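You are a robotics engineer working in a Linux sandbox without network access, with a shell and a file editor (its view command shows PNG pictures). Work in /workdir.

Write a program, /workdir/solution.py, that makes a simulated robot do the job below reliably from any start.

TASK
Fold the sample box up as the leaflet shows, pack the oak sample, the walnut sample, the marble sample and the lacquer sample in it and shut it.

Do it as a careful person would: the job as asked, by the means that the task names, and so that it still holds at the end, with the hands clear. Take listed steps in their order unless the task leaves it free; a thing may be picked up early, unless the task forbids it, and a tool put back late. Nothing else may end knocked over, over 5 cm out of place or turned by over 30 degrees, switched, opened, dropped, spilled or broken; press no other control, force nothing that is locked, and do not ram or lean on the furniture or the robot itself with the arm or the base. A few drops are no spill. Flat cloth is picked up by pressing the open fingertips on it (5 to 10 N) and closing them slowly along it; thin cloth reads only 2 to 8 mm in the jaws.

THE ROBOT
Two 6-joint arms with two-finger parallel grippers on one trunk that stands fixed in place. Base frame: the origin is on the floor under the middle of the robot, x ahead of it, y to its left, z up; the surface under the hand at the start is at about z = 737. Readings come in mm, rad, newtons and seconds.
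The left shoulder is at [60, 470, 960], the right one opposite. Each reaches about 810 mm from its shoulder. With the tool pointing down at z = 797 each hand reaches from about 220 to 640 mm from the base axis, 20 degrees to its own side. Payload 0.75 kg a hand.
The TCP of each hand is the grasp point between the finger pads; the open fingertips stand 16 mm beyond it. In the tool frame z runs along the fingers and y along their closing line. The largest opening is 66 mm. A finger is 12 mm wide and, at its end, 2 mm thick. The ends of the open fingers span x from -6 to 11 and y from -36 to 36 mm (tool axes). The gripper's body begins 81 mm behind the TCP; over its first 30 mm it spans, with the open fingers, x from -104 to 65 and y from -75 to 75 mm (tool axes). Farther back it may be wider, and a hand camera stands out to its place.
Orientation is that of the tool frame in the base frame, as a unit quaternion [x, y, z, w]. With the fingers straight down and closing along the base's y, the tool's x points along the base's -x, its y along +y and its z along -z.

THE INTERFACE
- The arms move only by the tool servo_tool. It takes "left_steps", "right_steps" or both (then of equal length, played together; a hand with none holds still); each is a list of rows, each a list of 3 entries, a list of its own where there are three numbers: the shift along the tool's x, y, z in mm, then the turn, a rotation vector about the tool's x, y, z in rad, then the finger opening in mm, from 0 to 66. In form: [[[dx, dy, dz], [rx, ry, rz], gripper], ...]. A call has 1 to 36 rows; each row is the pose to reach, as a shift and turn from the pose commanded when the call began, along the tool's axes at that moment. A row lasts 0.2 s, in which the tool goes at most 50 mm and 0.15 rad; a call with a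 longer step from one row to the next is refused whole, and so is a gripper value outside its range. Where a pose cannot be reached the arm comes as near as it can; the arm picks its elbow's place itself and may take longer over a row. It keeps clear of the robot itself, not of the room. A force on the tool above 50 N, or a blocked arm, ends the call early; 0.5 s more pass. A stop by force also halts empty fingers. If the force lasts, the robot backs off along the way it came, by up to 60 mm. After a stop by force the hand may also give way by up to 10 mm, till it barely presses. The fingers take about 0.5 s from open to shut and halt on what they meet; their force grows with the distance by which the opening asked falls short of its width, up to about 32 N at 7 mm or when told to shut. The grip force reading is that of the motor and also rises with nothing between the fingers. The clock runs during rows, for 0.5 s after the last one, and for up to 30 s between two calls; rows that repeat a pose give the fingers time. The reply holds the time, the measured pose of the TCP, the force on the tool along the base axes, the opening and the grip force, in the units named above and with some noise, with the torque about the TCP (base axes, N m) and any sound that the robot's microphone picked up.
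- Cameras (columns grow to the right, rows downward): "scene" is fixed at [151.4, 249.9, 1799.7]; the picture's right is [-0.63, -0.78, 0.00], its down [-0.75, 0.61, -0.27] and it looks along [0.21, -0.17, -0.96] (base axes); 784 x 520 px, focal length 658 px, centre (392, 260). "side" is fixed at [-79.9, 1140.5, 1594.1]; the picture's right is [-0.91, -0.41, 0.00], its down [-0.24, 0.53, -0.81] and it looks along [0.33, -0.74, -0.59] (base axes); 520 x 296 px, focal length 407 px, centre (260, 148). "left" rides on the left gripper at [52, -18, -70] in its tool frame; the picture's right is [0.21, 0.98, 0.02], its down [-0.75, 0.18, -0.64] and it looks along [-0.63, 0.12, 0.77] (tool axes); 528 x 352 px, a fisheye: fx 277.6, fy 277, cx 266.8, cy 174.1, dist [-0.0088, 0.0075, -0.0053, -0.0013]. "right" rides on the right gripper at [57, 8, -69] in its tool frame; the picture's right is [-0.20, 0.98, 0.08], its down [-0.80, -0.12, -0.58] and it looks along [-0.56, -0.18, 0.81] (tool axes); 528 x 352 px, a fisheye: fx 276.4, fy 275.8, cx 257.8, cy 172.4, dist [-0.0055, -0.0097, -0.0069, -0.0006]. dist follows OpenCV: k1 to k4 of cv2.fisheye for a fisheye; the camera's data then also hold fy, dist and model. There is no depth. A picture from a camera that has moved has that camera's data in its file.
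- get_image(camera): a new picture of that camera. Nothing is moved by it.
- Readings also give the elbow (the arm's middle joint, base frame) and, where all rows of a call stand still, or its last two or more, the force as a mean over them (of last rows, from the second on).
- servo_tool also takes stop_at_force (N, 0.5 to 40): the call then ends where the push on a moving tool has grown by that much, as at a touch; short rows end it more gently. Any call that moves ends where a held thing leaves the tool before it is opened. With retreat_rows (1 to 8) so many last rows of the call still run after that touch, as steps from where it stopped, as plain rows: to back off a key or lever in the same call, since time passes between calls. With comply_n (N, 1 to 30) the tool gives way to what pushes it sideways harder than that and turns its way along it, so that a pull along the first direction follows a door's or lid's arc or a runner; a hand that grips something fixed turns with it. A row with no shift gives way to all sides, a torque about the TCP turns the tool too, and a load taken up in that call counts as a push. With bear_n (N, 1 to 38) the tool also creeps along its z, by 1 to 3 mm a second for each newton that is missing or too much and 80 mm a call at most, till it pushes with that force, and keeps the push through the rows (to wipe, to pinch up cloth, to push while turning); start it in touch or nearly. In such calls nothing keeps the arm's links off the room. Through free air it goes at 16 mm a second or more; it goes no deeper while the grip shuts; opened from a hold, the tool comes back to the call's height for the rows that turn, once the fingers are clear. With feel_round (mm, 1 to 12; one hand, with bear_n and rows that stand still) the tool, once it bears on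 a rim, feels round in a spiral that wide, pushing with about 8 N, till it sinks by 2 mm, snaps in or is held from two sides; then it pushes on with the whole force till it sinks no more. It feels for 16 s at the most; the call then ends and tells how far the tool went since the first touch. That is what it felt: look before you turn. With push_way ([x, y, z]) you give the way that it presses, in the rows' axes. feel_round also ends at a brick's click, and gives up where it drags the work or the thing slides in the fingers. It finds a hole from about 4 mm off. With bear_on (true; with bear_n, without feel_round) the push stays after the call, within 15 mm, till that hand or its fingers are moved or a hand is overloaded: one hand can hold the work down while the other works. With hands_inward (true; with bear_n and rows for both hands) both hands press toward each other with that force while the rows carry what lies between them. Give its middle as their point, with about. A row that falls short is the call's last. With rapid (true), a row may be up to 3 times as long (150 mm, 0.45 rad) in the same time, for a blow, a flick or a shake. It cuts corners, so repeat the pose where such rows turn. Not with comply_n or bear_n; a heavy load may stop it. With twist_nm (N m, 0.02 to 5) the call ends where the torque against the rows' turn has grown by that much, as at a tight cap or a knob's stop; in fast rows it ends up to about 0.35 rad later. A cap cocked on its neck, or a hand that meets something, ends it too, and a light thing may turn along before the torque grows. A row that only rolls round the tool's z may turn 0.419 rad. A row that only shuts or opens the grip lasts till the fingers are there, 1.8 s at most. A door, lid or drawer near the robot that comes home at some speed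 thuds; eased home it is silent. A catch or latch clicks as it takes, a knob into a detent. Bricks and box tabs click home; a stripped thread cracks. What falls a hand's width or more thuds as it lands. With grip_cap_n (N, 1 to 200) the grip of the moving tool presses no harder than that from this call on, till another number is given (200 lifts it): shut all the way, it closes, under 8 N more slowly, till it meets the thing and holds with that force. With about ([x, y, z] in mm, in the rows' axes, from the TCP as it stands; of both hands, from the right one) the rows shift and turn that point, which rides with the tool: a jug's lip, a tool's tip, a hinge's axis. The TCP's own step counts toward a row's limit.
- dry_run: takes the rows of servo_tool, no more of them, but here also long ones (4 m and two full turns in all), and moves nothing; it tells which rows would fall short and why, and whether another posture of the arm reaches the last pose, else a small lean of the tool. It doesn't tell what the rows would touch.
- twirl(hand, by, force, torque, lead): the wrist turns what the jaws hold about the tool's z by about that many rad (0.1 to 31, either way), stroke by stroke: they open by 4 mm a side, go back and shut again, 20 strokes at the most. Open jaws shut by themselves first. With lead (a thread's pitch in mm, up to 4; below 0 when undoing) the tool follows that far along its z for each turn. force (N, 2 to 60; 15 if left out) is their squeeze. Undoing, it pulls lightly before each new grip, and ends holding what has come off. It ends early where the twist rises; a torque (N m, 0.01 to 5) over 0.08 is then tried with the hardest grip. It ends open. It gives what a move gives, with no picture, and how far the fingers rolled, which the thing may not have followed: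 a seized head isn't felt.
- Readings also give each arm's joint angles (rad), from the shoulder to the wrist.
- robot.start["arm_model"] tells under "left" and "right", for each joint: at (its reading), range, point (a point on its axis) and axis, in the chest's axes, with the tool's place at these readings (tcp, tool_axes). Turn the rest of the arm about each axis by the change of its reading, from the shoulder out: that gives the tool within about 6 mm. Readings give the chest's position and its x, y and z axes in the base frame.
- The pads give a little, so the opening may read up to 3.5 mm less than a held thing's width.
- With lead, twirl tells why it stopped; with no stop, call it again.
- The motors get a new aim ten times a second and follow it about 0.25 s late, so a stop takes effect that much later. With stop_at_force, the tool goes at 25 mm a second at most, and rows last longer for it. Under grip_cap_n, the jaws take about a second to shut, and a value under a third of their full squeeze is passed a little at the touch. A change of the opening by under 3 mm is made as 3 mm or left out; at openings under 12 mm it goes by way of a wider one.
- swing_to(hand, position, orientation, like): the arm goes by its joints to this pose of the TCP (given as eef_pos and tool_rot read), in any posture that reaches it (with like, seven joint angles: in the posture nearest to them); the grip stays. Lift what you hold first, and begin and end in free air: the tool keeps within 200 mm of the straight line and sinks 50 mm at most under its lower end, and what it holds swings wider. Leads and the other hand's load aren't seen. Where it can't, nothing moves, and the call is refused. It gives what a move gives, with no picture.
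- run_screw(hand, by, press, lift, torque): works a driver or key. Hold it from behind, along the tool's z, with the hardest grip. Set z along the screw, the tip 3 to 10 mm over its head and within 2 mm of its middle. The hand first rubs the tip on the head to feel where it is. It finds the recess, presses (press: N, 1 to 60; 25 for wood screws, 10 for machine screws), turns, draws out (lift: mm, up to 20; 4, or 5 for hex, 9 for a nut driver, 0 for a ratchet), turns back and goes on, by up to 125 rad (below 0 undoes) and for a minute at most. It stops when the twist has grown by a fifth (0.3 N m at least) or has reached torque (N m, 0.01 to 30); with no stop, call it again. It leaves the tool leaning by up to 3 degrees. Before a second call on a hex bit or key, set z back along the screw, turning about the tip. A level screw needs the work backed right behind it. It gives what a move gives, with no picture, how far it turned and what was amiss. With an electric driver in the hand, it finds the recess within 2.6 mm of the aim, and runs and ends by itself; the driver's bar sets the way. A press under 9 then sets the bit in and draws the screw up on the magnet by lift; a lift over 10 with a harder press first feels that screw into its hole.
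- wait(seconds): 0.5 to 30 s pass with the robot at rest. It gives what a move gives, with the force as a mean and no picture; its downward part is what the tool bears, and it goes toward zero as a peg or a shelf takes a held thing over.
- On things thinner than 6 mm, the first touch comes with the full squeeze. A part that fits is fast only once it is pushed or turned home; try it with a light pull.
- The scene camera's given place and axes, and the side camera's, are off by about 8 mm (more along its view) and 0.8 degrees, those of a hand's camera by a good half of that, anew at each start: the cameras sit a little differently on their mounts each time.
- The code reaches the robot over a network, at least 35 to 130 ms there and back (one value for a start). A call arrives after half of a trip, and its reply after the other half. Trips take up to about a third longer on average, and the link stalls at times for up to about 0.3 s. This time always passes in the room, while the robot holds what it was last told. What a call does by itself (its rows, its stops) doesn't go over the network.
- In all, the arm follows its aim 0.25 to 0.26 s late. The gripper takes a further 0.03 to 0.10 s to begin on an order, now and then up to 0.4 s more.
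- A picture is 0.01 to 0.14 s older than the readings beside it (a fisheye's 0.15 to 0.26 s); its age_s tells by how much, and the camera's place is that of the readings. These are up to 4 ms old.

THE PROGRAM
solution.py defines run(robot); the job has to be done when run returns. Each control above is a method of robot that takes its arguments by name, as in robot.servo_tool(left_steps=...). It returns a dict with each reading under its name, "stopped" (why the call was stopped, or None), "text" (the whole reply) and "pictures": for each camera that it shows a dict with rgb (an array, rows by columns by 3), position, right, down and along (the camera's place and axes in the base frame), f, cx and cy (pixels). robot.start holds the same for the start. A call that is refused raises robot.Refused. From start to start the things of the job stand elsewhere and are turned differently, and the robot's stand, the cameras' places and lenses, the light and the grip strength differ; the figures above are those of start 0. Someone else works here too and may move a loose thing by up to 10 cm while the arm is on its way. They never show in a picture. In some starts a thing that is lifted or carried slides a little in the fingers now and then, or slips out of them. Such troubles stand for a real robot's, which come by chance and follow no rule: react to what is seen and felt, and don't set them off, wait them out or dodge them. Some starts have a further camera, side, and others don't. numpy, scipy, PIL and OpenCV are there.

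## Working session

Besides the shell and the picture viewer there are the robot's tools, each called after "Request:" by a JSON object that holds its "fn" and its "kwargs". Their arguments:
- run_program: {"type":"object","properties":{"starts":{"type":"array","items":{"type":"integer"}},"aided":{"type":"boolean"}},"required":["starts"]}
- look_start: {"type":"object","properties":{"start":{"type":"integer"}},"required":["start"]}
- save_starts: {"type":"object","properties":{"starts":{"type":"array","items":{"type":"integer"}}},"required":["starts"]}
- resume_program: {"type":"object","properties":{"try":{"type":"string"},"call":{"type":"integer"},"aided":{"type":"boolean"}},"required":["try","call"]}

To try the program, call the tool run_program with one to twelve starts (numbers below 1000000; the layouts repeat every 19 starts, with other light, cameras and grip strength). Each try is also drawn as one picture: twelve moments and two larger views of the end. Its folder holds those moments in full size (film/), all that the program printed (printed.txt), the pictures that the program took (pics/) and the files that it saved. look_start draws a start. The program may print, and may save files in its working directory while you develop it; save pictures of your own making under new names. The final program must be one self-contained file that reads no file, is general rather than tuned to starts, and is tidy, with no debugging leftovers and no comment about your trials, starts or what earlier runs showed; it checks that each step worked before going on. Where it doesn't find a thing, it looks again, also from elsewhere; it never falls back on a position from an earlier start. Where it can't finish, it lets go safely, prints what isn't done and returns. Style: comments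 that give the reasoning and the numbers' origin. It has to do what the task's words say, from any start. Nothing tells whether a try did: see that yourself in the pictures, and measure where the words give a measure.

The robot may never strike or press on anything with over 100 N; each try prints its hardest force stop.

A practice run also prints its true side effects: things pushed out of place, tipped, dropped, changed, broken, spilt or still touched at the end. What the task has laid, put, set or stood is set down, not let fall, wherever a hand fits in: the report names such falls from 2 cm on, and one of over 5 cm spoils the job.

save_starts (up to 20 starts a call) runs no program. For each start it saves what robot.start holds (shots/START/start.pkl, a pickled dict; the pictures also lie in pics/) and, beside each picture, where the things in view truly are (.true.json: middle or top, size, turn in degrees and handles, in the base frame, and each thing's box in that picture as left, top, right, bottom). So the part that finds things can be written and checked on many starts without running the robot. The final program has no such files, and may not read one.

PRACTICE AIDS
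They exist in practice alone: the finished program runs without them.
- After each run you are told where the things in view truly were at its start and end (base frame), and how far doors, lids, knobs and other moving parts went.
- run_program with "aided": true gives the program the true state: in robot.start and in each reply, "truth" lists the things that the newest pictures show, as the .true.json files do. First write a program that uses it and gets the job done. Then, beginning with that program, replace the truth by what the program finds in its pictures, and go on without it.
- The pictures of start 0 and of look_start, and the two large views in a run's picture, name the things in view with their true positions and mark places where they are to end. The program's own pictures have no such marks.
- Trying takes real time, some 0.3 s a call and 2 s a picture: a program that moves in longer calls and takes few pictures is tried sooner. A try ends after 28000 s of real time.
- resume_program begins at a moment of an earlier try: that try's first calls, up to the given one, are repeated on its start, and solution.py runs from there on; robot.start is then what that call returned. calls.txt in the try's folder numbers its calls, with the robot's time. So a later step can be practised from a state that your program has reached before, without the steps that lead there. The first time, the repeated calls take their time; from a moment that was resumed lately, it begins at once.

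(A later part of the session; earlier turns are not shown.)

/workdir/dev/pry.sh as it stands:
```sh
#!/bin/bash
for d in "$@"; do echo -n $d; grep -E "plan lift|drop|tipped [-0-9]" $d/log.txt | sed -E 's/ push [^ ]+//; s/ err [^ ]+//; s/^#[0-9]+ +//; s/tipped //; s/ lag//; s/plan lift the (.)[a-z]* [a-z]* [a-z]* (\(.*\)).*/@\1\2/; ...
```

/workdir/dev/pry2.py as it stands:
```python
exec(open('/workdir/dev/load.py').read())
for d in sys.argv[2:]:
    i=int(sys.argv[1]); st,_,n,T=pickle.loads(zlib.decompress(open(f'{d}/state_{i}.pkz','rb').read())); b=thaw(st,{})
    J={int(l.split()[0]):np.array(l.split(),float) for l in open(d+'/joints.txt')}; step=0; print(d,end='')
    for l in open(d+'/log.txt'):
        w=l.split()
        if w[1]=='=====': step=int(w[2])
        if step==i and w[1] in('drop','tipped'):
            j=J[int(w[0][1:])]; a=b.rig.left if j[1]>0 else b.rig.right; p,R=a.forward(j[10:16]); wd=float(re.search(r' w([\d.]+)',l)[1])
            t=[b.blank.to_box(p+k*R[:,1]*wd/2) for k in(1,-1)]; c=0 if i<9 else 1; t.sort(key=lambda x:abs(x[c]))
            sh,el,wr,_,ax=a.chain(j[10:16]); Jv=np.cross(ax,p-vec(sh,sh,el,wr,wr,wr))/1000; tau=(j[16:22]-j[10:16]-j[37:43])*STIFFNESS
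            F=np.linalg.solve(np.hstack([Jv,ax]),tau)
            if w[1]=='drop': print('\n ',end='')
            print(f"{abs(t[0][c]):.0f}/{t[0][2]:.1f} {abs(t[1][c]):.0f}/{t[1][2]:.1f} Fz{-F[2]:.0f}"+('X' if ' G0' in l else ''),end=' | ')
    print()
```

```bash
cd /workdir && dev/pry.sh runs/095_start8; python3 dev/pry2.py 3 runs/095_start8; grep -h "held fold the left side" runs/094*/log.txt runs/088*/log.txt | cut -c1-110; sed -n '/^Panel = /,/^class Blank/p' src/b_vision.py | head -48
```

```text
runs/095_start8
r(60, 0, 1)|drop 3.4 -1,1,0 w66 F19 LS=78|-2 G6 -1,1,0 w60.9 F20 |-4 G6 5,1,0 w50.7 F23 |-3.4 G14 -1,1,0 w48.3 F26 |16 G0 -4,2,-1 w39.8 F17 |42 G0 -1,1,1 w38.4 F24 |
r(60, 0, 1)|drop 3.2 -1,3,-1 w66 F18 |-1.9 G9 -1,2,0 w59.7 F15 RS=2|-3.9 G7 3,2,0 w51.7 F18 |-3.3 G14 0,2,0 w48.5 F22 |16 G8 -1,2,0 w44.9 F20 RS=20|42 G15 0,2,2 w44.5 F27 RS=45|
runs/095_start8
 79/3.1 145/3.6 Fz8 | 79/2.9 140/0.4 Fz8 | 89/3.0 140/-0.1 Fz30 | 92/2.8 140/-0.3 Fz36 | 93/3.0 131/13.6 Fz13X | 93/3.7 122/29.2 Fz42X | 
 76/2.9 142/3.6 Fz11 | 76/2.9 136/0.8 Fz12 | 84/2.9 136/-0.2 Fz34 | 87/2.8 136/-0.3 Fz36 | 89/3.4 132/15.4 Fz13 | 89/4.2 122/33.9 Fz47 | 
#185 held fold the left side (25, -20, -8, -1) 24 ((-40, 2), -30, 28, 1, 66.0) 22 24 False
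#254 held fold the left side (25, -20, -8, -1) 34 ((-40, 2), 0, 40, 1, 66.0) 35 31 False
#210 held fold the left side (25, -20, -8, -1) 25 ((-40, 2), -30, 28, 1, 66.0) 23 24 False
#207 held fold the left side (25, -20, 0, -1) 27 ((-40, 2), 0, 40, 1, 66.0) 35 27 False
#183 held fold the left side (25, -20, -8, -1) 24 ((-40, 2), 0, 40, 1, 66.0) 35 24 False
#228 held fold the left side (25, 0, -8, 1) 21 ((-40, 2), 0, 50, -1, 66.0) 9 19 False
#174 held fold the left side (25, -20, -8, -1) 24 ((-40, 2), 0, 40, 1, 66.0) 35 24 False
#210 held fold the left side (25, -20, -8, -1) 26 ((-40, 2), 0, 40, 1, 66.0) 35 26 False
Panel = namedtuple("Panel", "parent outward crease outline")
CARD = 3.0  # thickness; the creases lie halfway through it


def mirrored(half):
    return half + [(-x, y) for x, y in half[::-1]]


def cut_panels():
    panels = {
        "floor": Panel(None, 0, 0, mirrored([(91.5, -86.5), (91.5, 86.5)])),
        "front wall": Panel("floor", -90, 86.5, mirrored([(91.5, -134.6), (91.5, -86.5)])),
        "wall top": Panel("front wall", -90, 134.6, mirrored([(88.5, -141.5), (88.5, -134.6)])),
        "inner wall": Panel("wall top", -90, 141.5, mirrored(
            [(32, -188), (35, -191), (65, -191), (68, -188), (86, -188), (88.5, -141.5)])),
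        "back wall": Panel("floor", 90, 86.5, mirrored([(91.5, 86.5), (91.5, 134.5)])),
        "lid": Panel("back wall", 90, 134.5, mirrored([(88.5, 134.5), (88.5, 297)])),
        "flap": Panel("lid", 90, 297, mirrored([(82.3, 297), (70.5, 336.5)])),
    }
    pairs = {
        "side": Panel("floor", 0, 91.5, [(91.5, -83), (139.5, -83), (139.5, 83), (91.5, 83)]),
        "front ear": Panel("side", -90, 83, [(93.5, -143.7), (127, -143.7), (137.5, -123),
                                             (137.5, -83), (93.5, -83)]),
        "back ear": Panel("side", 90, 83, [(93.5, 83), (137.5, 83), (137.5, 120),
                                           (127, 137.7), (93.5, 137.7)]),
        "wing": Panel("lid", 0, 87, [(87, 140), (97, 143), (106, 151), (115, 162),
                                     (127, 182), (127, 275), (87, 290)]),
    }
    for name, (parent, outward, crease, outline) in pairs.items():
        for which in ("right ", "left "):
            panels[which + name] = Panel(which + parent if parent in pairs else parent,
                                         outward, crease, outline)
            outward, outline = wrap(180 - outward), [(-x, y) for x, y in outline[::-1]]
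    return panels


def rim_points():
    """Points about 5 mm apart round every panel, their outward normals, their panels."""
    points, normals, owners = [], [], []
    for index, panel in enumerate(PANELS.values()):
        corners = np.array([(x, y, CARD / 2) for x, y in panel.outline])
        for a, b in zip(corners, np.roll(corners, -1, axis=0)):
            for point in np.linspace(a, b, int(norm(b - a) / 5) + 1, endpoint=False):
                points.append(point)
                normals.append(np.cross(b - a, UP) / norm(b - a) * (norm(point - a) > 0))
                owners.append(index)
    return np.array(points), np.array(normals), np.array(owners)
```

```bash
cd /workdir && wc -l src/*.py && sed -n 1,215p src/e_fold.py
```

```text
   504 src/a_core.py
   491 src/b_vision.py
   117 src/c_table.py
   248 src/d_bench.py
   540 src/e_fold.py
   355 src/f_pack.py
    61 src/g_run.py
    94 src/z_dev.py
  2410 total


# ---------------------------------------------------------------- folding

# A crease bends elastically by 14 degrees and yields beyond. Held for some seconds,
# it comes to rest at 0.6 of the farthest angle that it was bent to.
KEPT, SET_TIME = 0.6, 14
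LEANS = (0, 10, -10, 20, -20, 30, -30)


def check(bench, panel, low, high):
    if not low <= bench.blank.angle[panel] <= high:
        bench.unsure[panel] = high + 25
        raise Setback(f"the {panel} stands at {bench.blank.angle[panel]:.0f} degrees")


def overbend(bench, panel, rest):
    """How far to bend a crease for it to rest at an angle; farther if it fell short before."""
    short = rest - bench.blank.angle[panel]
    return (rest + (min(short, 8) if short < 25 else 0)) / KEPT


def pry(bench, arm, panel, length, places):
    """Raise a flat panel's edge, `length` beyond its crease, so that a finger gets under it.

    One fingertip presses on the card short of the crease and the other draws the edge
    toward it; then the hand tips over with the edge.
    """
    blank, rig = bench.blank, bench.rig
    _, outward, crease, _ = PANELS[panel]
    if blank.height(panel) > 12:
        return

    def at(z, tilt, width, along, lean, flip):
        point = level(outward) * (crease + length + spare - OPEN) + level(outward + 90) * along
        return blank.touch(point + UP * z, outward, lean, tilt, flip, width, -1)

    def make(*option):
        return [at(*pose, *option) for pose in ((18, -7, OPEN), *[(2, tilt, 54) for tilt in (2, 15, 28, 42)])]

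    def tip(finger):
        return arm.pose.p + finger * way.option[2] * arm.pose.R[:, 1] * arm.width / 2

    def feel(z, tilt, finger):
        rig.move(arm, [at(z, tilt, OPEN, *way.option)], turn=0.05, dwell=1)
        return tip(finger)[2]

    spare = 7  # between the edge and the outer fingertip
    way = bench.alone(f"lift the {panel}", rig.ways(
        arm, make, product(places, LEANS, FLIPS),
        lambda along, lean, flip: 0.05 * abs(along) + 0.6 * abs(lean), sample_balls(bench.samples.values())))
    bench.reach(way, UP * 60)
    bench.expect({panel: 25})
    for _ in range(3):  # feel for the table with the outer tip and for the card with the inner
        arm.push = -21 * UP
        drop = -feel(8, -7, 1) + feel(CARD, 1, -1)
        DEV.state(bench, f"drop {drop:.1f}", arm)  # DEV
        if drop > 0.9:
            break
        bench.leave(arm, UP * 10)  # both stood on the card
        spare += 3
        rig.move(arm, [at(18, -7, OPEN, *way.option)])

    def squeeze(tilt, force, turn, dwell=0):
        pose = at(CARD, tilt, min(arm.width, 59) - max(tilt, 0) / 14, *way.option)
        # The hand follows the inner tip where that has slid, or it would drag the blank.
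        rig.move(arm, [opened(shifted(pose, (tip(-1) - inner) * [1, 1, 0]), 41)],
                 turn=turn, dwell=dwell, grip_cap_n=force)
        DEV.state(bench, f"tipped {tilt:.1f} G{DEV.force[arm.name + '_grip']:.0f}", arm)  # DEV

    # The jaws shut lightly with the outer tip just off the table, which may end short of
    # it. Then that tip goes right down, to have all of the edge's height to hold on to.
    tilt = -np.degrees(((drop if drop < 4.5 else CARD) - 1) / OPEN)
    rig.move(arm, [at(CARD, tilt, OPEN, *way.option)], turn=0.03)
    inner, outer = tip(-1), tip(1)
    squeeze(tilt, 8, 0.03, dwell=5)
    if (outer - tip(1)) @ level(outward + blank.yaw) < 2:  # it still sticks to the table
        squeeze(tilt + 0.9, 8, 0.03, dwell=3)
    squeeze(tilt - 2, 8, 0.02, dwell=1)
    # It takes some 5 N to hold the edge by friction; at the push's force the inner tip slides.
    arm.push = -23 * UP - 3 * level(outward + blank.yaw)
    squeeze(tilt - 1.4, 15, 0.02, dwell=3)
    squeeze(16, 15, 0.07)
    squeeze(42, 15, 0.09)
    rig.wait(5)
    # The jaws open about the inner tip, which presses less, lest they drive it into the table.
    arm.push, held = -10 * UP, arm.pose
    rig.move(arm, [opened(shifted(held, UP + way.option[2] * held.R[:, 1] * more / 2), held.width + more)
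                   for more in (0, 0, 4, 8, 12)], dwell=1, grip_cap_n=200)
    bench.leave(arm, UP * 55 + level(outward + blank.yaw) * 8)
    bench.look(arm, level(outward)[1] * crease)
    if blank.height(panel) <= 12:
        raise Setback(f"the {panel} did not come up")


def fold_side(bench, side):
    """Leaflet, step 2: a finger pushes a side wall up and over."""
    blank, rig, arm = bench.blank, bench.rig, bench.rig.left
    _, outward, crease, _ = PANELS[side]
    pry(bench, arm, side, 48, (0, 30, -30, 60, -60))
    start = np.clip(blank.angle[side] - 20, 7, 60)
    over = np.linspace(92, 138, 5)  # from about 130 on, its ears wedge on the flat walls

    def make(y, lean, first_tilt, flip):
        def at(angle, r, tilt, less=(0, 0)):
            out, z = r * cos_sin(angle) + CARD / 2 * cos_sin(angle - 90) + (crease, CARD / 2) - less
            return blank.touch(level(outward) * out + (0, y, z), outward, lean, tilt, flip, 60, 1)

        # Up to upright the edge rides on the pad, 11 mm above its tip; then the tip pushes.
        return [at(start, 53, first_tilt),
                *[at(max(angle, start + 10), 48, first_tilt, (4, 11)) for angle in (19, 35, 50, 65, 80)],
                *[at(angle, 37, 0) for angle in over]]

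    if not 67 < blank.angle[side] < 100:
        ways = rig.ways(arm, make, product((25, 45, 65), LEANS, (-8, 0), FLIPS),
                        lambda y, lean, tilt, flip: 0.1 * y + 0.15 * abs(lean) + tilt, sample_balls(bench.samples.values()))
        way = bench.held(f"fold the {side}", ways, [(-40, 2), (-60, 2), (-105, 2)], [0])
        bench.reach(way, UP * 60)
        bench.expect({side: 79})
        inward = -level(outward + blank.yaw)
        arm.push = 2 * inward
        rig.move(arm, way.poses[1:7], step=5)
        arm.push = 3 * inward - 4 * UP
        rig.move(arm, way.poses[7:], step=5)
        rig.insist(arm, tipped(outward + blank.yaw, -over[-1])[:, 2])
        DEV.state(bench, "over", arm)  # DEV
        rig.wait(SET_TIME)
        arm.push = np.zeros(3)
        # On the way back the inner finger frees the wall, should its ears have wedged.
        astride = shifted(way.poses[7], -21 * inward - 9 * UP)
        rig.move(arm, way.poses[-2:6:-1] + [astride, opened(shifted(astride, -17 * inward), 36)],
                 step=8, dwell=1, touching=True)
        bench.leave(arm, UP * 45)
        bench.look(arm, 0)
    check(bench, side, 67, 100)


def fold_ear(bench, ear):
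    """Leaflet, step 3: jaws that do not quite grip turn an ear in about its crease."""
    blank, rig = bench.blank, bench.rig
    side = PANELS[ear].parent
    back = PANELS[ear].outward > 0
    # A back ear that is short of square jams the back wall; the front wall pushes its own in.
    arm, rest, least = (rig.left, 93, 87) if back else (rig.right, 86, 76)
    edge = (level(PANELS[side].outward) * 137.5 + level(PANELS[ear].outward) * 118)[:2]
    over = overbend(bench, ear, rest)

    def make(lean, flip):
        def at(angle, lead, width, side_at=blank.angle[side]):
            def pinch(angles):
                return blank.folded(angles).pinch(ear, edge, PANELS[side].outward, 0, flip, width)

            top = pinch({ear: angle, side: side_at}).p
            R = tipped(bearing(arm.shoulder - top), lean) @ pinch({ear: angle + lead, side: 90}).R
            return Pose(top + 13 * R[:, 2], R, width)

        # The side is first pulled out a little, or the ear would catch on the flat wall's edge.
        # Last it is drawn upright, as friction then keeps it 5 degrees steeper.
        start = blank.angle[ear]
        first = [at(angle, lead, 9, 73) for angle, lead in ((-3, 0), (0, 18), (25, 18)) if start < 20]
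        return [at(start, 0, 36), at(start, 0, 9), *first,
                *[at(angle, 18, 9) for angle in np.linspace(max(start, 40), over, 7)],
                at(135, 18, 9, 90), at(115, 12, 9, 90), at(108, 5, 16, 88), at(100, 0, 28, 85)]

    if blank.angle[ear] < least:
        ways = rig.ways(arm, make, product((0, 8, 15, 22, 30), FLIPS), lambda lean, flip: 0.7 * lean)
        spots = [(-40, 2), (-60, 2), (-105, 2)] if back else [(40, 2), (65, 2), (110, 2), (150, 2)]
        way = bench.held(f"fold the {ear}", ways, spots, [edge[1]])
        bench.reach(way, UP * 40)
        bench.expect({ear: rest})
        rig.move(arm, way.poses[1:2], dwell=3, grip_cap_n=200)
        rig.move(arm, way.poses[2:-4], step=6, touching=True)
        rig.insist(arm)
        DEV.state(bench, "over", arm)  # DEV
        rig.wait(SET_TIME)
        rig.move(arm, way.poses[-4:], step=8, dwell=2, touching=True)
        bench.leave(arm, UP * 40)
        bench.look(arm, edge[1] * 0.7)
    check(bench, ear, least, 110)


def front_strip(wall, curl, along, off):
    """Point in the box frame, `along` the inner wall and `off` its outer face.

    `wall` is the front wall's angle and `curl` the sum of the two creases at its top,
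    of which the outer one takes about a third.
    """
    top = curl / 3
    out, z = (48.1 * cos_sin(wall) + 6.9 * cos_sin(wall + top) + along * cos_sin(wall + curl)
              + off * cos_sin(wall + curl - 90))
    return vec(0, -86.5 - out, CARD / 2 + z)


def straddle(blank, rear, front, lean, flip):
    """The pose with one fingertip on each of two points in the box's middle plane."""
    tilt = bearing((front - rear)[1:] * [-1, 1])
    return blank.touch(rear, -90, lean, tilt, flip, norm(front - rear), -1)


def fold_front(bench):
    """Leaflet, steps 4 and 5: raise the front wall, roll it over the ears and lock it.

    The back of one finger pushes the strip up and over. Then the other finger backs
    the wall, and the jaws close the inner wall on it.
    """
    blank, rig, arm = bench.blank, bench.rig, bench.rig.right
    creases = ("front wall", "wall top", "inner wall")
    if blank.angle["wall top"] > 70:  # it has clicked home already
        return
    pry(bench, arm, "inner wall", 46.5, (0,))

    def make(lean, flip):
        # The strip may start half folded. The fingertip leads it once it slopes by less than
        # 36 degrees, and keeps the wall short of upright, or that would wedge between the sides.
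        wall_now, curl_now = blank.angle["front wall"], max(sum(map(blank.angle.get, creases[1:])), 25)
```

```bash
cd /workdir && cat src/d_bench.py
```

```text
# ---------------------------------------------------------------- looking and reaching

FLIPS = (1, -1)
CAMERA_ON_HAND = vec(52, 0, -84)  # from the fingertips, near enough for aiming it


def view_pose(arm, eye, target, roll):
    """Pose of a hand whose camera is at `eye` and sees `target` beyond the fingertips."""
    line = eye - target
    R = (tipped(bearing(line), np.degrees(np.arccos(line[2] / norm(line))))
         @ hand_axes(bearing(arm.shoulder - target) - 90 + roll) @ rot_y(20))
    return Pose(eye - R @ CAMERA_ON_HAND, R, OPEN)


class Bench:
    """What is known of the things on the table, and the moves that all steps share."""

    def __init__(self, robot):
        self.rig = Rig(robot)
        self.blank = Blank((0, 0, TABLE_Z), 0)
        self.table = None
        self.samples, self.packed = {}, {}
        self.sightings, self.touches = [], []  # of the blank, for the calibration
        self.scene_camera = None  # its corrected place and axes
        self.unsure = {}  # creases worked on since the last look, with their largest angles
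        self.last_look = self.rig.left, 0, 20
        self.holder = None  # the arm that holds the box down

    def things(self):
        return np.vstack([self.blank.balls(), sample_balls(self.samples.values())])

    def picture(self, arm=None):
        camera = arm.name if arm else "scene"
        view = View(self.rig.call("get_image", camera=camera)["pictures"][camera], self.rig, arm)
        if not arm and self.scene_camera:
            view.p, view.R = self.scene_camera
            view.develop()
        rim, outward, _ = self.blank.rim()
        view.learn_colours(self.table.bare(self.blank) if self.table else WORK_AREA.at_height(TABLE_Z),
                           (rim - 10 * outward)[None])
        return view

    def view_from(self, arm, eye, target, roll=0):
        """A picture from as near to `eye` as the arm gets."""
        def make(nearer, higher, turn):
            place = eye + level(bearing(arm.shoulder - eye)) * (too_far + nearer) + UP * higher
            return [view_pose(arm, place, target, roll + turn)]

        too_far = max(norm((eye - arm.shoulder)[:2]) - 620, 0)
        way = self.rig.best(self.rig.ways(
            arm, make, product((0, 30, 60, 100, 150, 210), (0, 60, 120), (0, 40, -40, 80, -80)),
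            lambda nearer, higher, turn: 0.1 * (nearer + higher) + 0.05 * abs(turn), self.things()), "look")
        self.rig.travel(arm, way.poses[0], way.q, self.things())
        return self.picture(arm)

    def survey(self, stations):
        """Picture and touch the blank with both hands, and calibrate the arms on it."""
        rig, blank, views = self.rig, self.blank.folded({}), []
        for arm in rig.arms:
            self.rest(rig.other(arm))
            for y, height, roll in stations:
                views.append(self.view_from(arm, blank.to_base((0, y, height)), blank.to_base((0, y, 0)), roll))
        if not self.table:
            search_blank(views, blank, range(-180, 180, 4))
        sightings = self.sightings + [(view, blank) for view in views]
        matched, due = calibrate(rig, sightings, self.touches, (40, 30, 20, 10, 5, 3))
        DEV.log("survey", matched, due, DEV.off(blank))  # DEV
        if matched < max(500, 0.7 * due):
            raise Setback("the blank was not recognised")
        self.sightings = sightings
        self.blank.place, self.blank.yaw, rig.table_z = blank.place.copy(), blank.yaw, blank.place[2]
        for arm in rig.arms[::-1]:
            self.touch_card(arm)
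        self.rest(arm)
        calibrate(rig, sightings, self.touches, (5, 3, 3))
        DEV.log("survey", DEV.off(blank), [round(a.forward(r + a.offset)[0][2] - 6 * abs(a.forward(r + a.offset)[1][2, 0]) - blank.place[2] - CARD, 1) for a, r in self.touches])  # DEV
        DEV.save("sightings", (freeze(self), freeze([v for v, _ in self.sightings]), [(id(k), freeze(k)) for _, k in self.sightings], DEV.truth))  # DEV
        self.blank.place, self.blank.yaw, rig.table_z = blank.place.copy(), blank.yaw, blank.place[2]
        for view in views:
            view.develop()
        return views

    def touch_card(self, arm):
        """Pictures leave the fingertips' height some 4 mm in doubt; a touch settles that."""
        def make(y, lean, flip):
            point = vec(0, y, CARD)
            closing = bearing(self.blank.to_box(arm.shoulder) - point) - 90
            return [self.blank.touch(point + UP * z, closing, lean, 0, flip, 0) for z in (15, -2)]

        ways = self.rig.ways(arm, make, product((-140, -110, -40, 40, 110, 200), (0, 15, 30), FLIPS),
                             lambda y, lean, flip: 0.5 * lean + 0.02 * abs(y), self.things())
        if ways:
            way = self.alone("touch the card", ways)
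            self.reach(way, UP * 60)
            arm.push = -10 * UP
            self.rig.move(arm, way.poses[1:], step=4, dwell=1)
            self.touches.append((arm, arm.reading))
            DEV.state(self, "touch", arm)  # DEV
            self.leave(arm, UP * 80)

    def expect(self, angles):
        """Note where creases should come to rest; the next look measures them."""
        for panel, angle in angles.items():
            self.unsure[panel] = max(angle + 25, self.blank.angle[panel] + 10, self.unsure.get(panel, 0))
        self.blank.angle.update(angles)

    def look(self, arm, y, z=20, spread=80, height=240):
        """Measure the box from two places over a point on its middle line."""
        self.last_look = arm, y, z, spread, height
        eyes = [self.blank.to_base((x, y + aside * arm.side, z + height))
                for x, aside in ((-spread, -30), (spread, 70))]
        eyes.sort(key=lambda eye: norm(eye - arm.goal.p))
        views = [self.view_from(arm, eye, self.blank.to_base((0, y, z))) for eye in eyes]
        DEV.before(self, views)  # DEV
        found = self.blank.folded({})
        share = track(views, found, self.unsure, self.table)
        guesses = []
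        if share < 0.88:  # it may have been shifted
            guesses = [self.blank.slid(level(angle) * 28, 0, UP) for angle in range(0, 360, 60)]
        if share < 0.65:
            guesses.append(self.blank.folded({}))
            search_blank(views + [self.picture()], guesses[-1], self.blank.yaw + np.arange(-60, 61, 4))
        to_beat = max(share + 0.07, 0.68)
        for guess in guesses:
            matched = track(views, guess, self.unsure, self.table)
            if matched > to_beat:
                found, share, to_beat = guess, matched, matched
        DEV.after(found, share)  # DEV
        if share < 0.5:
            raise Setback("the box was not recognised")
        self.blank.place, self.blank.yaw, self.blank.angle = found.place, found.yaw, found.angle
        self.unsure = {}

    def rest(self, arm):
        """Take a hand out of the other's way and out of the scene camera's sight."""
        if arm is self.holder:
            self.release()

        def make(y, z):
            return [Pose(vec(290, y * arm.side, z), hand_axes(90), OPEN)]

        way = self.rig.best(self.rig.ways(arm, make, product((380, 480), (960, 1040)),
                                          lambda y, z: 0.02 * (y + z), self.things()), "rest")
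        if norm(arm.goal.p - way.poses[0].p) > 20:
            self.rig.travel(arm, way.poses[0], way.q, self.things())

    def reach(self, way, offset):
        """Travel to a place `offset` from a way's first pose, then go straight to that."""
        arm, first = way.arm, way.poses[0]
        self.rig.travel(arm, arm.drawn_in(shifted(first, offset)), way.q, self.things())
        self.rig.move(arm, [first], step=15)
        self.rig.settle(arm)

    def skim(self, arm, poses):
        """Feel for the table at the first pose, then go on just above it.

        The fingertips are grippy, so one that drags on the table jams and has to be raised.
        """
        arm.push = -12 * UP
        self.rig.move(arm, poses[:1], dwell=1)
        arm.push, height = np.zeros(3), arm.pose.p[2] - arm.goal.p[2] + 0.6
        trim, poses = -0.6, between(arm.goal, poses, 30, 0.1)
        for pose in poses + poses[-1:] * 3:
            self.rig.move(arm, [shifted(pose, UP * (height + trim))], step=7, turn=0.04, touching=True)
            lag = arm.pose.p - pose.p
            if norm(lag[:2]) > 4:
                height += 0.7
            elif pose is poses[-1]:
                break
            trim -= 0.6 * (lag[2] - height)

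    def leave(self, arm, offset):
        arm.push = np.zeros(3)
        self.rig.move(arm, [arm.drawn_in(shifted(arm.goal, offset))], step=12, touching=True)

    def release(self):
        if self.holder:
            arm, self.holder = self.holder, None
            self.leave(arm, UP * (self.blank.place[2] + 80 - arm.goal.p[2]))

    def alone(self, purpose, ways):
        """Choose among the ways of a one-handed step, with the other hand at rest."""
        self.release()
        if ways:
            arm = max(ways, key=lambda way: self.rig.merit(way, way.margin)).arm
            self.rest(self.rig.other(arm))
            ways = [way for way in ways if way.arm is arm]
        return self.rig.best(ways, purpose)

    def holds(self, arm, spots):
        """Ways to press both fingertips on one of the spots (y, z), the first ones best."""
        def make(spot, closing, lean, flip, width):
            pose = self.blank.touch(vec(0, *spot), closing, lean * arm.side, 0, flip, width)
            return [shifted(pose, UP * 10), pose]

        return self.rig.ways(
            arm, make, product(spots, (0, 30 * arm.side), (0, 15, 28, 40, 50), FLIPS, (OPEN, 24)),
            lambda spot, closing, lean, flip, width: 3 * spots.index(spot) + 0.05 * lean - 0.1 * width,
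            self.things()[norm(self.things()[:, :3] - self.blank.to_base((0, *WALL_TOP))) > 60]
            if WALL_TOP in spots else self.things())

    def held(self, purpose, ways, spots, look_at):
        """Choose a way and a hold that keep clear of each other, and hold the box down.

        Returns the way as it is after a look at the box in that hold.
        """
        rig = self.rig
        holder = rig.other(rig.best(ways, purpose).arm)
        holds = self.holds(holder, spots)
        if not holds:
            raise Setback(f"no hand reaches to hold the box to {purpose}")

        def in_place(hold):
            return (self.holder is holder and norm(hold.poses[1].p - holder.goal.p) < 12
                    and abs(hold.q - holder.goal_q).max() < 0.12 and hold.poses[1].width == holder.goal.width)

        def room(way, hold):
            return min(way.margin, hold.margin + 10, gap(way.balls, hold.balls) + 10)

        way, hold = max(product(ways, holds), key=lambda pair: (
            rig.merit(pair[0], room(*pair)) - pair[1].cost + 10 * in_place(pair[1])))
        DEV.log("held", purpose, way.option, round(way.margin), hold.option, round(hold.margin), round(room(way, hold)), in_place(hold))  # DEV
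        if room(way, hold) < -10:
            raise Setback(f"the hands are in each other's way to {purpose}")
        if not in_place(hold):
            self.rest(way.arm)
            self.release()
            self.reach(hold, UP * (70 - hold.option[0][1]))
            self.holder, holder.push = holder, -UP * HOLD_FORCE
            rig.move(holder, hold.poses[1:])
            self.look(way.arm, *look_at)
        return way._replace(poses=way.make(*way.option))

    def let_go(self):
        """Free both hands from whatever they touch, the holding one last."""
        for arm in sorted(self.rig.arms, key=lambda arm: arm is self.holder):
            if arm is not self.holder and (arm.goal.p[2] < self.blank.place[2] + 60
                                           or gap(arm.balls(arm.q, arm.width), self.things()) < 15):
                arm.push = np.zeros(3)
                self.rig.move(arm, [opened(shifted(arm.pose, UP * 2), arm.width + 20)], dwell=2, touching=True)
                self.leave(arm, 20 * UP - 50 * arm.goal.R[:, 2])
            self.rest(arm)


HOLD_FORCE = 22  # the table's friction then takes some 10 N sideways
WALL_TOP = (-83, 51)  # y and z of the locked front wall's top
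```

```bash
cd /workdir && sed -n 215,540p src/e_fold.py
```

```text
        wall_now, curl_now = blank.angle["front wall"], max(sum(map(blank.angle.get, creases[1:])), 25)
        path = [(0, curl_now - 18, 54, -40, 0), (0, curl_now - 10, 37, -40, 0)] + [
            (wall, max(curl, curl_now), along, tilt, width) for wall, curl, along, tilt, width in (
                (10, 32, 33, -40, 20), (25, 38, 32, -38, 50), (40, 44, 32, -36, 62), (57, 48, 32, -36, 62),
                (72, 52, 33, -36, 62), (84, 55, 35, -36, 62), (86, 72, 37, -36, 62), (84, 95, 37, -36, 62))]
        rising = [blank.touch(front_strip(max(wall, wall_now), curl, along, 3), -90, lean, tilt, flip, width, -1)
                  for wall, curl, along, tilt, width in path]
        if curl_now > 95:  # a push on the inner wall would only curl it more: push the wall itself
            rising = [blank.touch(front_strip(wall, 0, -27, 1.5), -90, lean, -40, flip, OPEN, 1)
                      for wall in np.linspace(wall_now - 10, 80, len(path))]
        closing = [straddle(blank, front_strip(89 - short, max(curl, curl_now), 37, 1.5) + (0, -1, 3),
                            vec(0, -88 - short, 19.5), lean, flip)
                   for curl, short in ((105, 7), (120, 7), (135, 7), (150, 6), (165, 4), (180, 2))]
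        # It works off the middle, to leave room for the other hand on the wall.
        return [shifted(pose, level(blank.yaw) * 35) for pose in (*rising, *closing, rocked(blank, closing[-1], 18))]

    def press(lean, tilt, flip):
        return [Pose(blank.to_base((-60, -82.5, z)), rot_z(blank.yaw) @ hand_axes(0, lean, tilt, flip), 0)
                for z in (62, 53, 25)]  # the last is where the soft arm is commanded to

    bench.rest(arm)
    thumb = rig.best(rig.ways(rig.left, press, product((12, 20, 28), (20, 26, 34), FLIPS),
                              lambda lean, tilt, flip: 0.5 * lean + 0.5 * abs(tilt - 28)), "press on the front wall")
    ways = rig.ways(arm, make, product(LEANS, FLIPS), lambda lean, flip: 0.6 * abs(lean),
                    sample_balls(bench.samples.values()))
    # The other hand holds the floor down for the first 13 poses and is on the wall at the 17th.
    ways = [way._replace(balls=np.vstack(np.split(way.balls, 17)[:13])) for way in ways
            if gap(np.split(way.balls, 17)[-1], thumb.balls) > -5]
    way = bench.held("fold the front wall", ways, [(40, 2), (65, 2), (110, 2)], [-110])
    DEV.mark(bench, 9, "front")  # DEV
    bench.reach(way, -55 * way.poses[0].R[:, 2])
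    bench.expect(dict(zip(creases, (65, 25, 80))))
    rig.clicks = 0
    rig.move(arm, way.poses[1:8], step=6, touching=True, grip_cap_n=200)
    DEV.state(bench, "up", arm)  # DEV
    # The ears are in the way till they have been pressed down. The jaws must wait for that,
    # or the fingertip would slide up to the crease, where it has no leverage.
    arm.push = -6 * UP
    for pose in way.poses[8:-1]:
        if pose is way.poses[-5]:
            bench.rest(bench.holder)
        for part in between(arm.goal, [pose], 6, 0.1):
            rig.move(arm, [part])
            arm.push = -UP * np.interp(arm.pose.p[2] - part.p[2], [0, 6, 14], [3, 7, 22])
        DEV.state(bench, "curl", arm)  # DEV
    rig.move(arm, [opened(arm.goal, 0)], dwell=3)
    DEV.state(bench, "pinch", arm)  # DEV
    pinched = arm.pose
    if 5 < pinched.width < 21:
        lock_front(bench, thumb)
    arm.push = np.zeros(3)
    if rig.clicks:
        blank.angle.update({panel: 89.5 for panel in PANELS if "side" in panel or "front" in panel or panel in creases})
        bench.unsure = {}
        rig.move(arm, [opened(arm.goal, 30), opened(pinched, 30)], dwell=2, touching=True)
    else:
        rig.move(arm, way.poses[-2:8:-1], step=6, touching=True)
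    bench.leave(arm, UP * 65)
    bench.look(arm, -60)
    if not rig.clicks:
        raise Setback("the front wall's tabs did not click home")
    check(bench, "front wall", 80, 100)


def rocked(blank, pose, angle):
    """Shut jaws on the front wall, tipped inward about its top."""
    return swung(opened(pose, 0), blank.to_base((0, -88, 49)), tipped(blank.yaw + 90, angle))


def lock_front(bench, thumb):
    """Get the pinched inner wall's tabs down into their slots, which takes some 30 N.

    The left fingertips press on the wall's top, and rocking the right jaws drags it down.
    """
    blank, rig, arm = bench.blank, bench.rig, bench.rig.right
    pinched = arm.pose
    blank.place = blank.to_base((0, blank.to_box(pinched.p)[1] + 83.5, 0))  # the box has followed the jaws
    blank.angle.update({"front wall": 90, "wall top": 57, "inner wall": 123})
    thumb = thumb._replace(poses=thumb.make(*thumb.option))
    bench.reach(thumb, -45 * thumb.poses[0].R[:, 2])
    rig.move(thumb.arm, thumb.poses[1:2], step=3, touching=True)
    DEV.state(bench, "thumb", thumb.arm)  # DEV
    rig.bear_down(thumb.arm)
    DEV.state(bench, "thumb", thumb.arm)  # DEV
    arm.push = -10 * UP
    # Rocking back, the jaws slip and get a tighter hold.
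    for back, forth in ((0, 14), (-4, 18), (-4, 18), (-4, 22), (-4, 18)):
        locked = rig.clicks > 1
        rig.move(arm, [rocked(blank, pinched, back), rocked(blank, pinched, forth)], turn=0.05, dwell=3)
        DEV.state(bench, f"rock {forth} L{thumb.arm.force:.0f}", arm)  # DEV
        rig.wait(SET_TIME)
        DEV.state(bench, "thumb", thumb.arm)  # DEV
        if locked:  # the stroke after the click takes the tabs fully home
            break
    bench.leave(thumb.arm, -50 * thumb.arm.goal.R[:, 2])
    bench.rest(thumb.arm)


def lid_slope(blank):
    """The lid's angle with the table: 0 when flat, 180 when shut."""
    return blank.angle["back wall"] + blank.angle["lid"]


def lid_point(blank, along, panel="lid"):
    """The point of the box frame on the outside of lid or flap, `along` from its crease."""
    R, shift = blank.frames()[panel]
    return blank.to_box(R @ vec(0, PANELS[panel].crease + along, 0) + shift)


def look_at_lid(blank):
    return lid_point(blank, 110)[1:]


BOX_HOLDS = [(0, 2), (-25, 2), WALL_TOP]


def raise_back_wall(bench):
    """Leaflet, step 6: lift the lid by its flap; the back wall's crease, being farthest, yields.

    The right hand holds the front wall. It first tips the box by that, which lifts the
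    flap far enough off the table for the left jaws to get round it.
    """
    blank, rig, arm, holder = bench.blank, bench.rig, bench.rig.left, bench.rig.right

    def hold(lean, flip):
        pose = blank.touch(vec(0, -83.3, 20), -90, lean, 0, flip, 30)
        return [pose, swung(opened(pose, 6.5), blank.to_base((0, -88, 0)), tipped(blank.yaw - 90, 6))]

    def make(lean, flip):
        def at(wall, lid, slope, width=7):
            angles = {"back wall": wall, "lid": lid, "flap": slope - wall - lid}
            return blank.folded(angles).pinch("flap", (0, 316), 90, lean, flip, width)

        # The hand clears the table at 45 degrees and stays within reach up to 75.
        start = max(blank.angle["back wall"], 0) + 5
        first = at(start, 0, 45, OPEN)
        return [shifted(first, level(blank.yaw + 90) * 55), first,
                *[at(start + (90 - start) * part, 6 * part, 45 + 30 * part) for part in np.linspace(0, 1, 10)],
                at(72, 3, 66), at(56, 2, 56), at(42, 2, 48), at(42, 2, 48, 50)]

    if blank.angle["back wall"] < 28:
        options = list(product((0, 15, -15, 30, -30), FLIPS))
        grip = bench.alone("hold the front wall", rig.ways(holder, hold, options, lambda lean, flip: abs(lean)))
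        bench.reach(grip, UP * 50)
        way = rig.best(rig.ways(arm, make, options, lambda lean, flip: 0.3 * abs(lean)), "raise the back wall")
        bench.reach(way, UP * 40)
        bench.expect({"back wall": 38, "lid": 3, "flap": 3})
        rig.move(holder, [opened(holder.goal, 6.5)], dwell=3, touching=True, grip_cap_n=200)
        rig.move(holder, grip.poses[1:], turn=0.03, dwell=2)
        DEV.state(bench, f"tipped {DEV.truth.get('flap', {}).get('centre')}", holder)  # DEV
        rig.move(arm, way.poses[1:2], step=8, dwell=1)
        DEV.state(bench, "round", arm)  # DEV
        rig.move(arm, way.poses[2:3], step=2, dwell=3, touching=True, grip_cap_n=200)
        DEV.state(bench, "grip", arm)  # DEV
        holder.push = -8 * UP
        rig.move(holder, [opened(grip.poses[0], 6.5)], turn=0.03)
        rig.move(arm, way.poses[3:-4], step=12, touching=True)
        DEV.state(bench, "over", arm)  # DEV
        rig.wait(SET_TIME)
        rig.move(arm, way.poses[-4:], step=12, dwell=3, touching=True)
        bench.leave(arm, -45 * arm.goal.R[:, 2])
        holder.push = np.zeros(3)
        rig.move(holder, grip.poses[:1], dwell=2, touching=True)
        bench.leave(holder, UP * 50)
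        bench.look(arm, *look_at_lid(blank))
    check(bench, "back wall", 28, 100)


def fold_in_jaws(bench, panel, point, rest, least, lid_to=None):
    """Leaflet, step 7: grip a wing or the flap of the raised lid and turn it with the hand.

    The lid would dodge a push, but not a twist. It may be led to the slope `lid_to`
    meanwhile, to keep the hand within reach.
    """
    blank, rig, arm = bench.blank, bench.rig, bench.rig.left
    over = overbend(bench, panel, rest)

    def make(first_lean, last_lean, flip):
        start, wall = blank.angle[panel], blank.angle["back wall"]
        low = wall if lid_to is None else min(wall, lid_to - blank.angle["lid"])

        def at(angle, wall, width=0):
            lean = np.interp(angle, [80, 160], [first_lean, last_lean])
            return blank.folded({panel: angle, "back wall": wall}).pinch(panel, point, 90, lean, flip, width)

        end = min(wall, low + 12)
        return [at(start, wall, 50),
                *[at(start + (over - start) * part, wall + (low - wall) * part) for part in np.linspace(0, 1, 9)],
                at((over + rest) / 2, low), at(rest, end), at(rest, end, 30)]

    if blank.angle[panel] < least:
        # A hand that leans away from a wing's crease has more room between wing and lid.
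        ways = rig.ways(arm, make, product(range(-18, 19, 9), range(-45, 46, 9), FLIPS),
                        lambda first, last, flip: 0.2 * abs(first) + 1.2 * abs(last + 36 * np.sign(point[0])))
        way = bench.held(f"fold the {panel}", ways, BOX_HOLDS, look_at_lid(blank))
        bench.reach(way, -(360 - point[1]) * way.poses[0].R[:, 2])
        bench.expect({**{name: blank.angle[name] for name in ("back wall", "lid", "flap")}, panel: rest})
        rig.move(arm, way.poses[1:2], dwell=4, touching=True, grip_cap_n=200)
        DEV.state(bench, "grip", arm)  # DEV
        rig.move(arm, way.poses[2:-3], step=8, touching=True)
        DEV.state(bench, "over", arm)  # DEV
        rig.wait(SET_TIME)
        rig.move(arm, way.poses[-3:], step=8, dwell=3, touching=True)
        bench.leave(arm, -(360 - point[1]) * arm.goal.R[:, 2])
        bench.look(arm, *look_at_lid(blank))
    check(bench, panel, least, 110)


def lid_at(blank, slope, flap=None):
    """The box with its lid at a slope; the back wall gives way first, up to upright."""
    wall = min(slope - max(blank.angle["lid"], 6), 90)
    return blank.folded({"back wall": wall, "lid": slope - wall, "flap": flap or blank.angle["flap"]})


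AJAR = 150  # the lid's slope at which the wings are in and the flap is well above the wall


def shut_lid(bench):
    """Leaflet, step 8: bring the lid over, tuck the flap in and press the lid flush."""
    blank, rig = bench.blank, bench.rig
    if lid_slope(blank) < 168:
        swing_lid_over(bench)
        DEV.mark(bench, len(STEPS) - 1, "swung")  # DEV
        tuck_flap(bench)
    else:
        press_lid(bench)
    bench.look(rig.right, -40, 50, spread=125, height=160)  # from low down, a raised lid sticks out
    if not 176 < lid_slope(blank) < 186:
        raise Setback("the lid is not flush")


def swing_lid_over(bench):
    """Two left fingertips push the lid over from behind, and keep it ajar."""
    blank, rig, arm = bench.blank, bench.rig, bench.rig.left

    def make(last_lean, flip):
        return [blank.touch(lid_point(lid_at(blank, slope), 95), 0, np.interp(slope, [40, AJAR], [62, last_lean]), 0, flip)
                for slope in np.linspace(min(lid_slope(blank), AJAR) - 10, AJAR, 12)]

    swept = np.vstack([lid_at(blank, slope).balls() for slope in (120, 135, AJAR)])
    swept = swept[swept[:, 2] > blank.place[2] + 80]
    ways = [way._replace(balls=np.vstack([way.balls, swept]))
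            for way in rig.ways(arm, make, product((48, 58), FLIPS))]
    way = bench.held("swing the lid over", ways, [WALL_TOP], look_at_lid(blank))
    bench.reach(way, -70 * way.poses[0].R[:, 2])
    bench.expect({"back wall": 88, "lid": AJAR - 90})
    rig.move(arm, way.poses[1:], step=10, touching=True)
    DEV.state(bench, "over", arm)  # DEV
    bench.leave(bench.holder, -50 * bench.holder.goal.R[:, 2])
    bench.release()
    bench.look(rig.right, -70, 70)
    if lid_slope(blank) < AJAR - 9:
        raise Setback("a wing has caught on a side wall")


def tuck_flap(bench):
    """One right fingertip takes the lid over, the other bends the flap in behind the front wall.

    The flap has to be past 96 degrees to get in. It then springs back against the wall,
    which holds the lid shut.
    """
    blank, rig, arm, stop = bench.blank, bench.rig, bench.rig.right, bench.rig.left

    def make(lean, flip):
        def on_lid(slope):
            return blank.touch(lid_point(lid_at(blank, slope), 140), -90, lean, -18, flip, OPEN, -1)

        def on_both(slope, flap):
            box = lid_at(blank, slope, flap)
            return straddle(blank, lid_point(box, 140), lid_point(box, 23, "flap"), lean, flip)

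        return [on_lid(AJAR - 7), on_lid(158),
                on_both(158, 70), on_both(158, 95), on_both(158, 118), on_both(165, 118), on_both(171, 112),
                *pressing(blank, lean, flip)]

    def behind(lean, flip):
        return [blank.touch(vec(0, y, z), 0, lean, 0, flip) for y, z in ((112, 6), (97, 3), (97, 0))]

    way = rig.best(rig.ways(arm, make, product(LEANS, FLIPS), lambda lean, flip: 0.4 * abs(lean)), "tuck the flap in")
    backing = rig.best(rig.ways(stop, behind, product((45, 55), FLIPS), lambda lean, flip: 0.1 * lean), "back the box")
    bench.reach(way, -30 * way.poses[0].R[:, 2])
    bench.expect({"back wall": 90, "lid": 68})
    rig.move(arm, way.poses[1:2], step=6, touching=True, grip_cap_n=200)
    DEV.state(bench, "low", arm)  # DEV
    # The tuck pushes the box backward, so the left fingertips go and stand behind it.
    bench.leave(stop, -70 * stop.goal.R[:, 2])
    bench.reach(backing, -70 * backing.poses[0].R[:, 2])
    rig.move(stop, backing.poses[1:2], step=5, touching=True)
    stop.push = -12 * UP
    rig.move(stop, backing.poses[2:])
    DEV.state(bench, "stop", stop)  # DEV
    arm.push = 5 * level(blank.yaw + 90) - 2 * UP
    rig.move(arm, way.poses[2:5], step=4, dwell=2)
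    rig.insist(arm)
    DEV.state(bench, "bent", arm)  # DEV
    rig.move(arm, way.poses[5:7], step=4)
    DEV.state(bench, "in", arm)  # DEV
    press_flush(bench, way)
    bench.leave(stop, -70 * stop.goal.R[:, 2])
    bench.rest(stop)


def pressing(blank, lean, flip):
    """One fingertip on the lid and one on the front wall, since the lid has no stop of its own."""
    return [straddle(blank, vec(0, -53, lid), vec(0, -83, wall), lean, flip) for lid, wall in ((64, 56), (51, 51))]


def press_lid(bench):
    """Press down a lid that has crept up with its flap still in."""
    way = bench.alone("press the lid", bench.rig.ways(
        bench.rig.right, lambda lean, flip: pressing(bench.blank, lean, flip), product(LEANS, FLIPS),
        lambda lean, flip: 0.4 * abs(lean)))
    bench.rig.travel(way.arm, shifted(way.poses[0], UP * 45), way.q, bench.things())
    press_flush(bench, way)


def press_flush(bench, way):
    rig, arm = bench.rig, way.arm
    arm.push = -6 * UP
    rig.move(arm, way.poses[-2:], step=4)
    rig.insist(arm, UP)
    DEV.state(bench, "flush", arm)  # DEV
    rig.wait(SET_TIME)
    bench.blank.angle["flap"] = 90
    bench.expect({"back wall": 90, "lid": 90})
    bench.leave(arm, UP * 50)
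```

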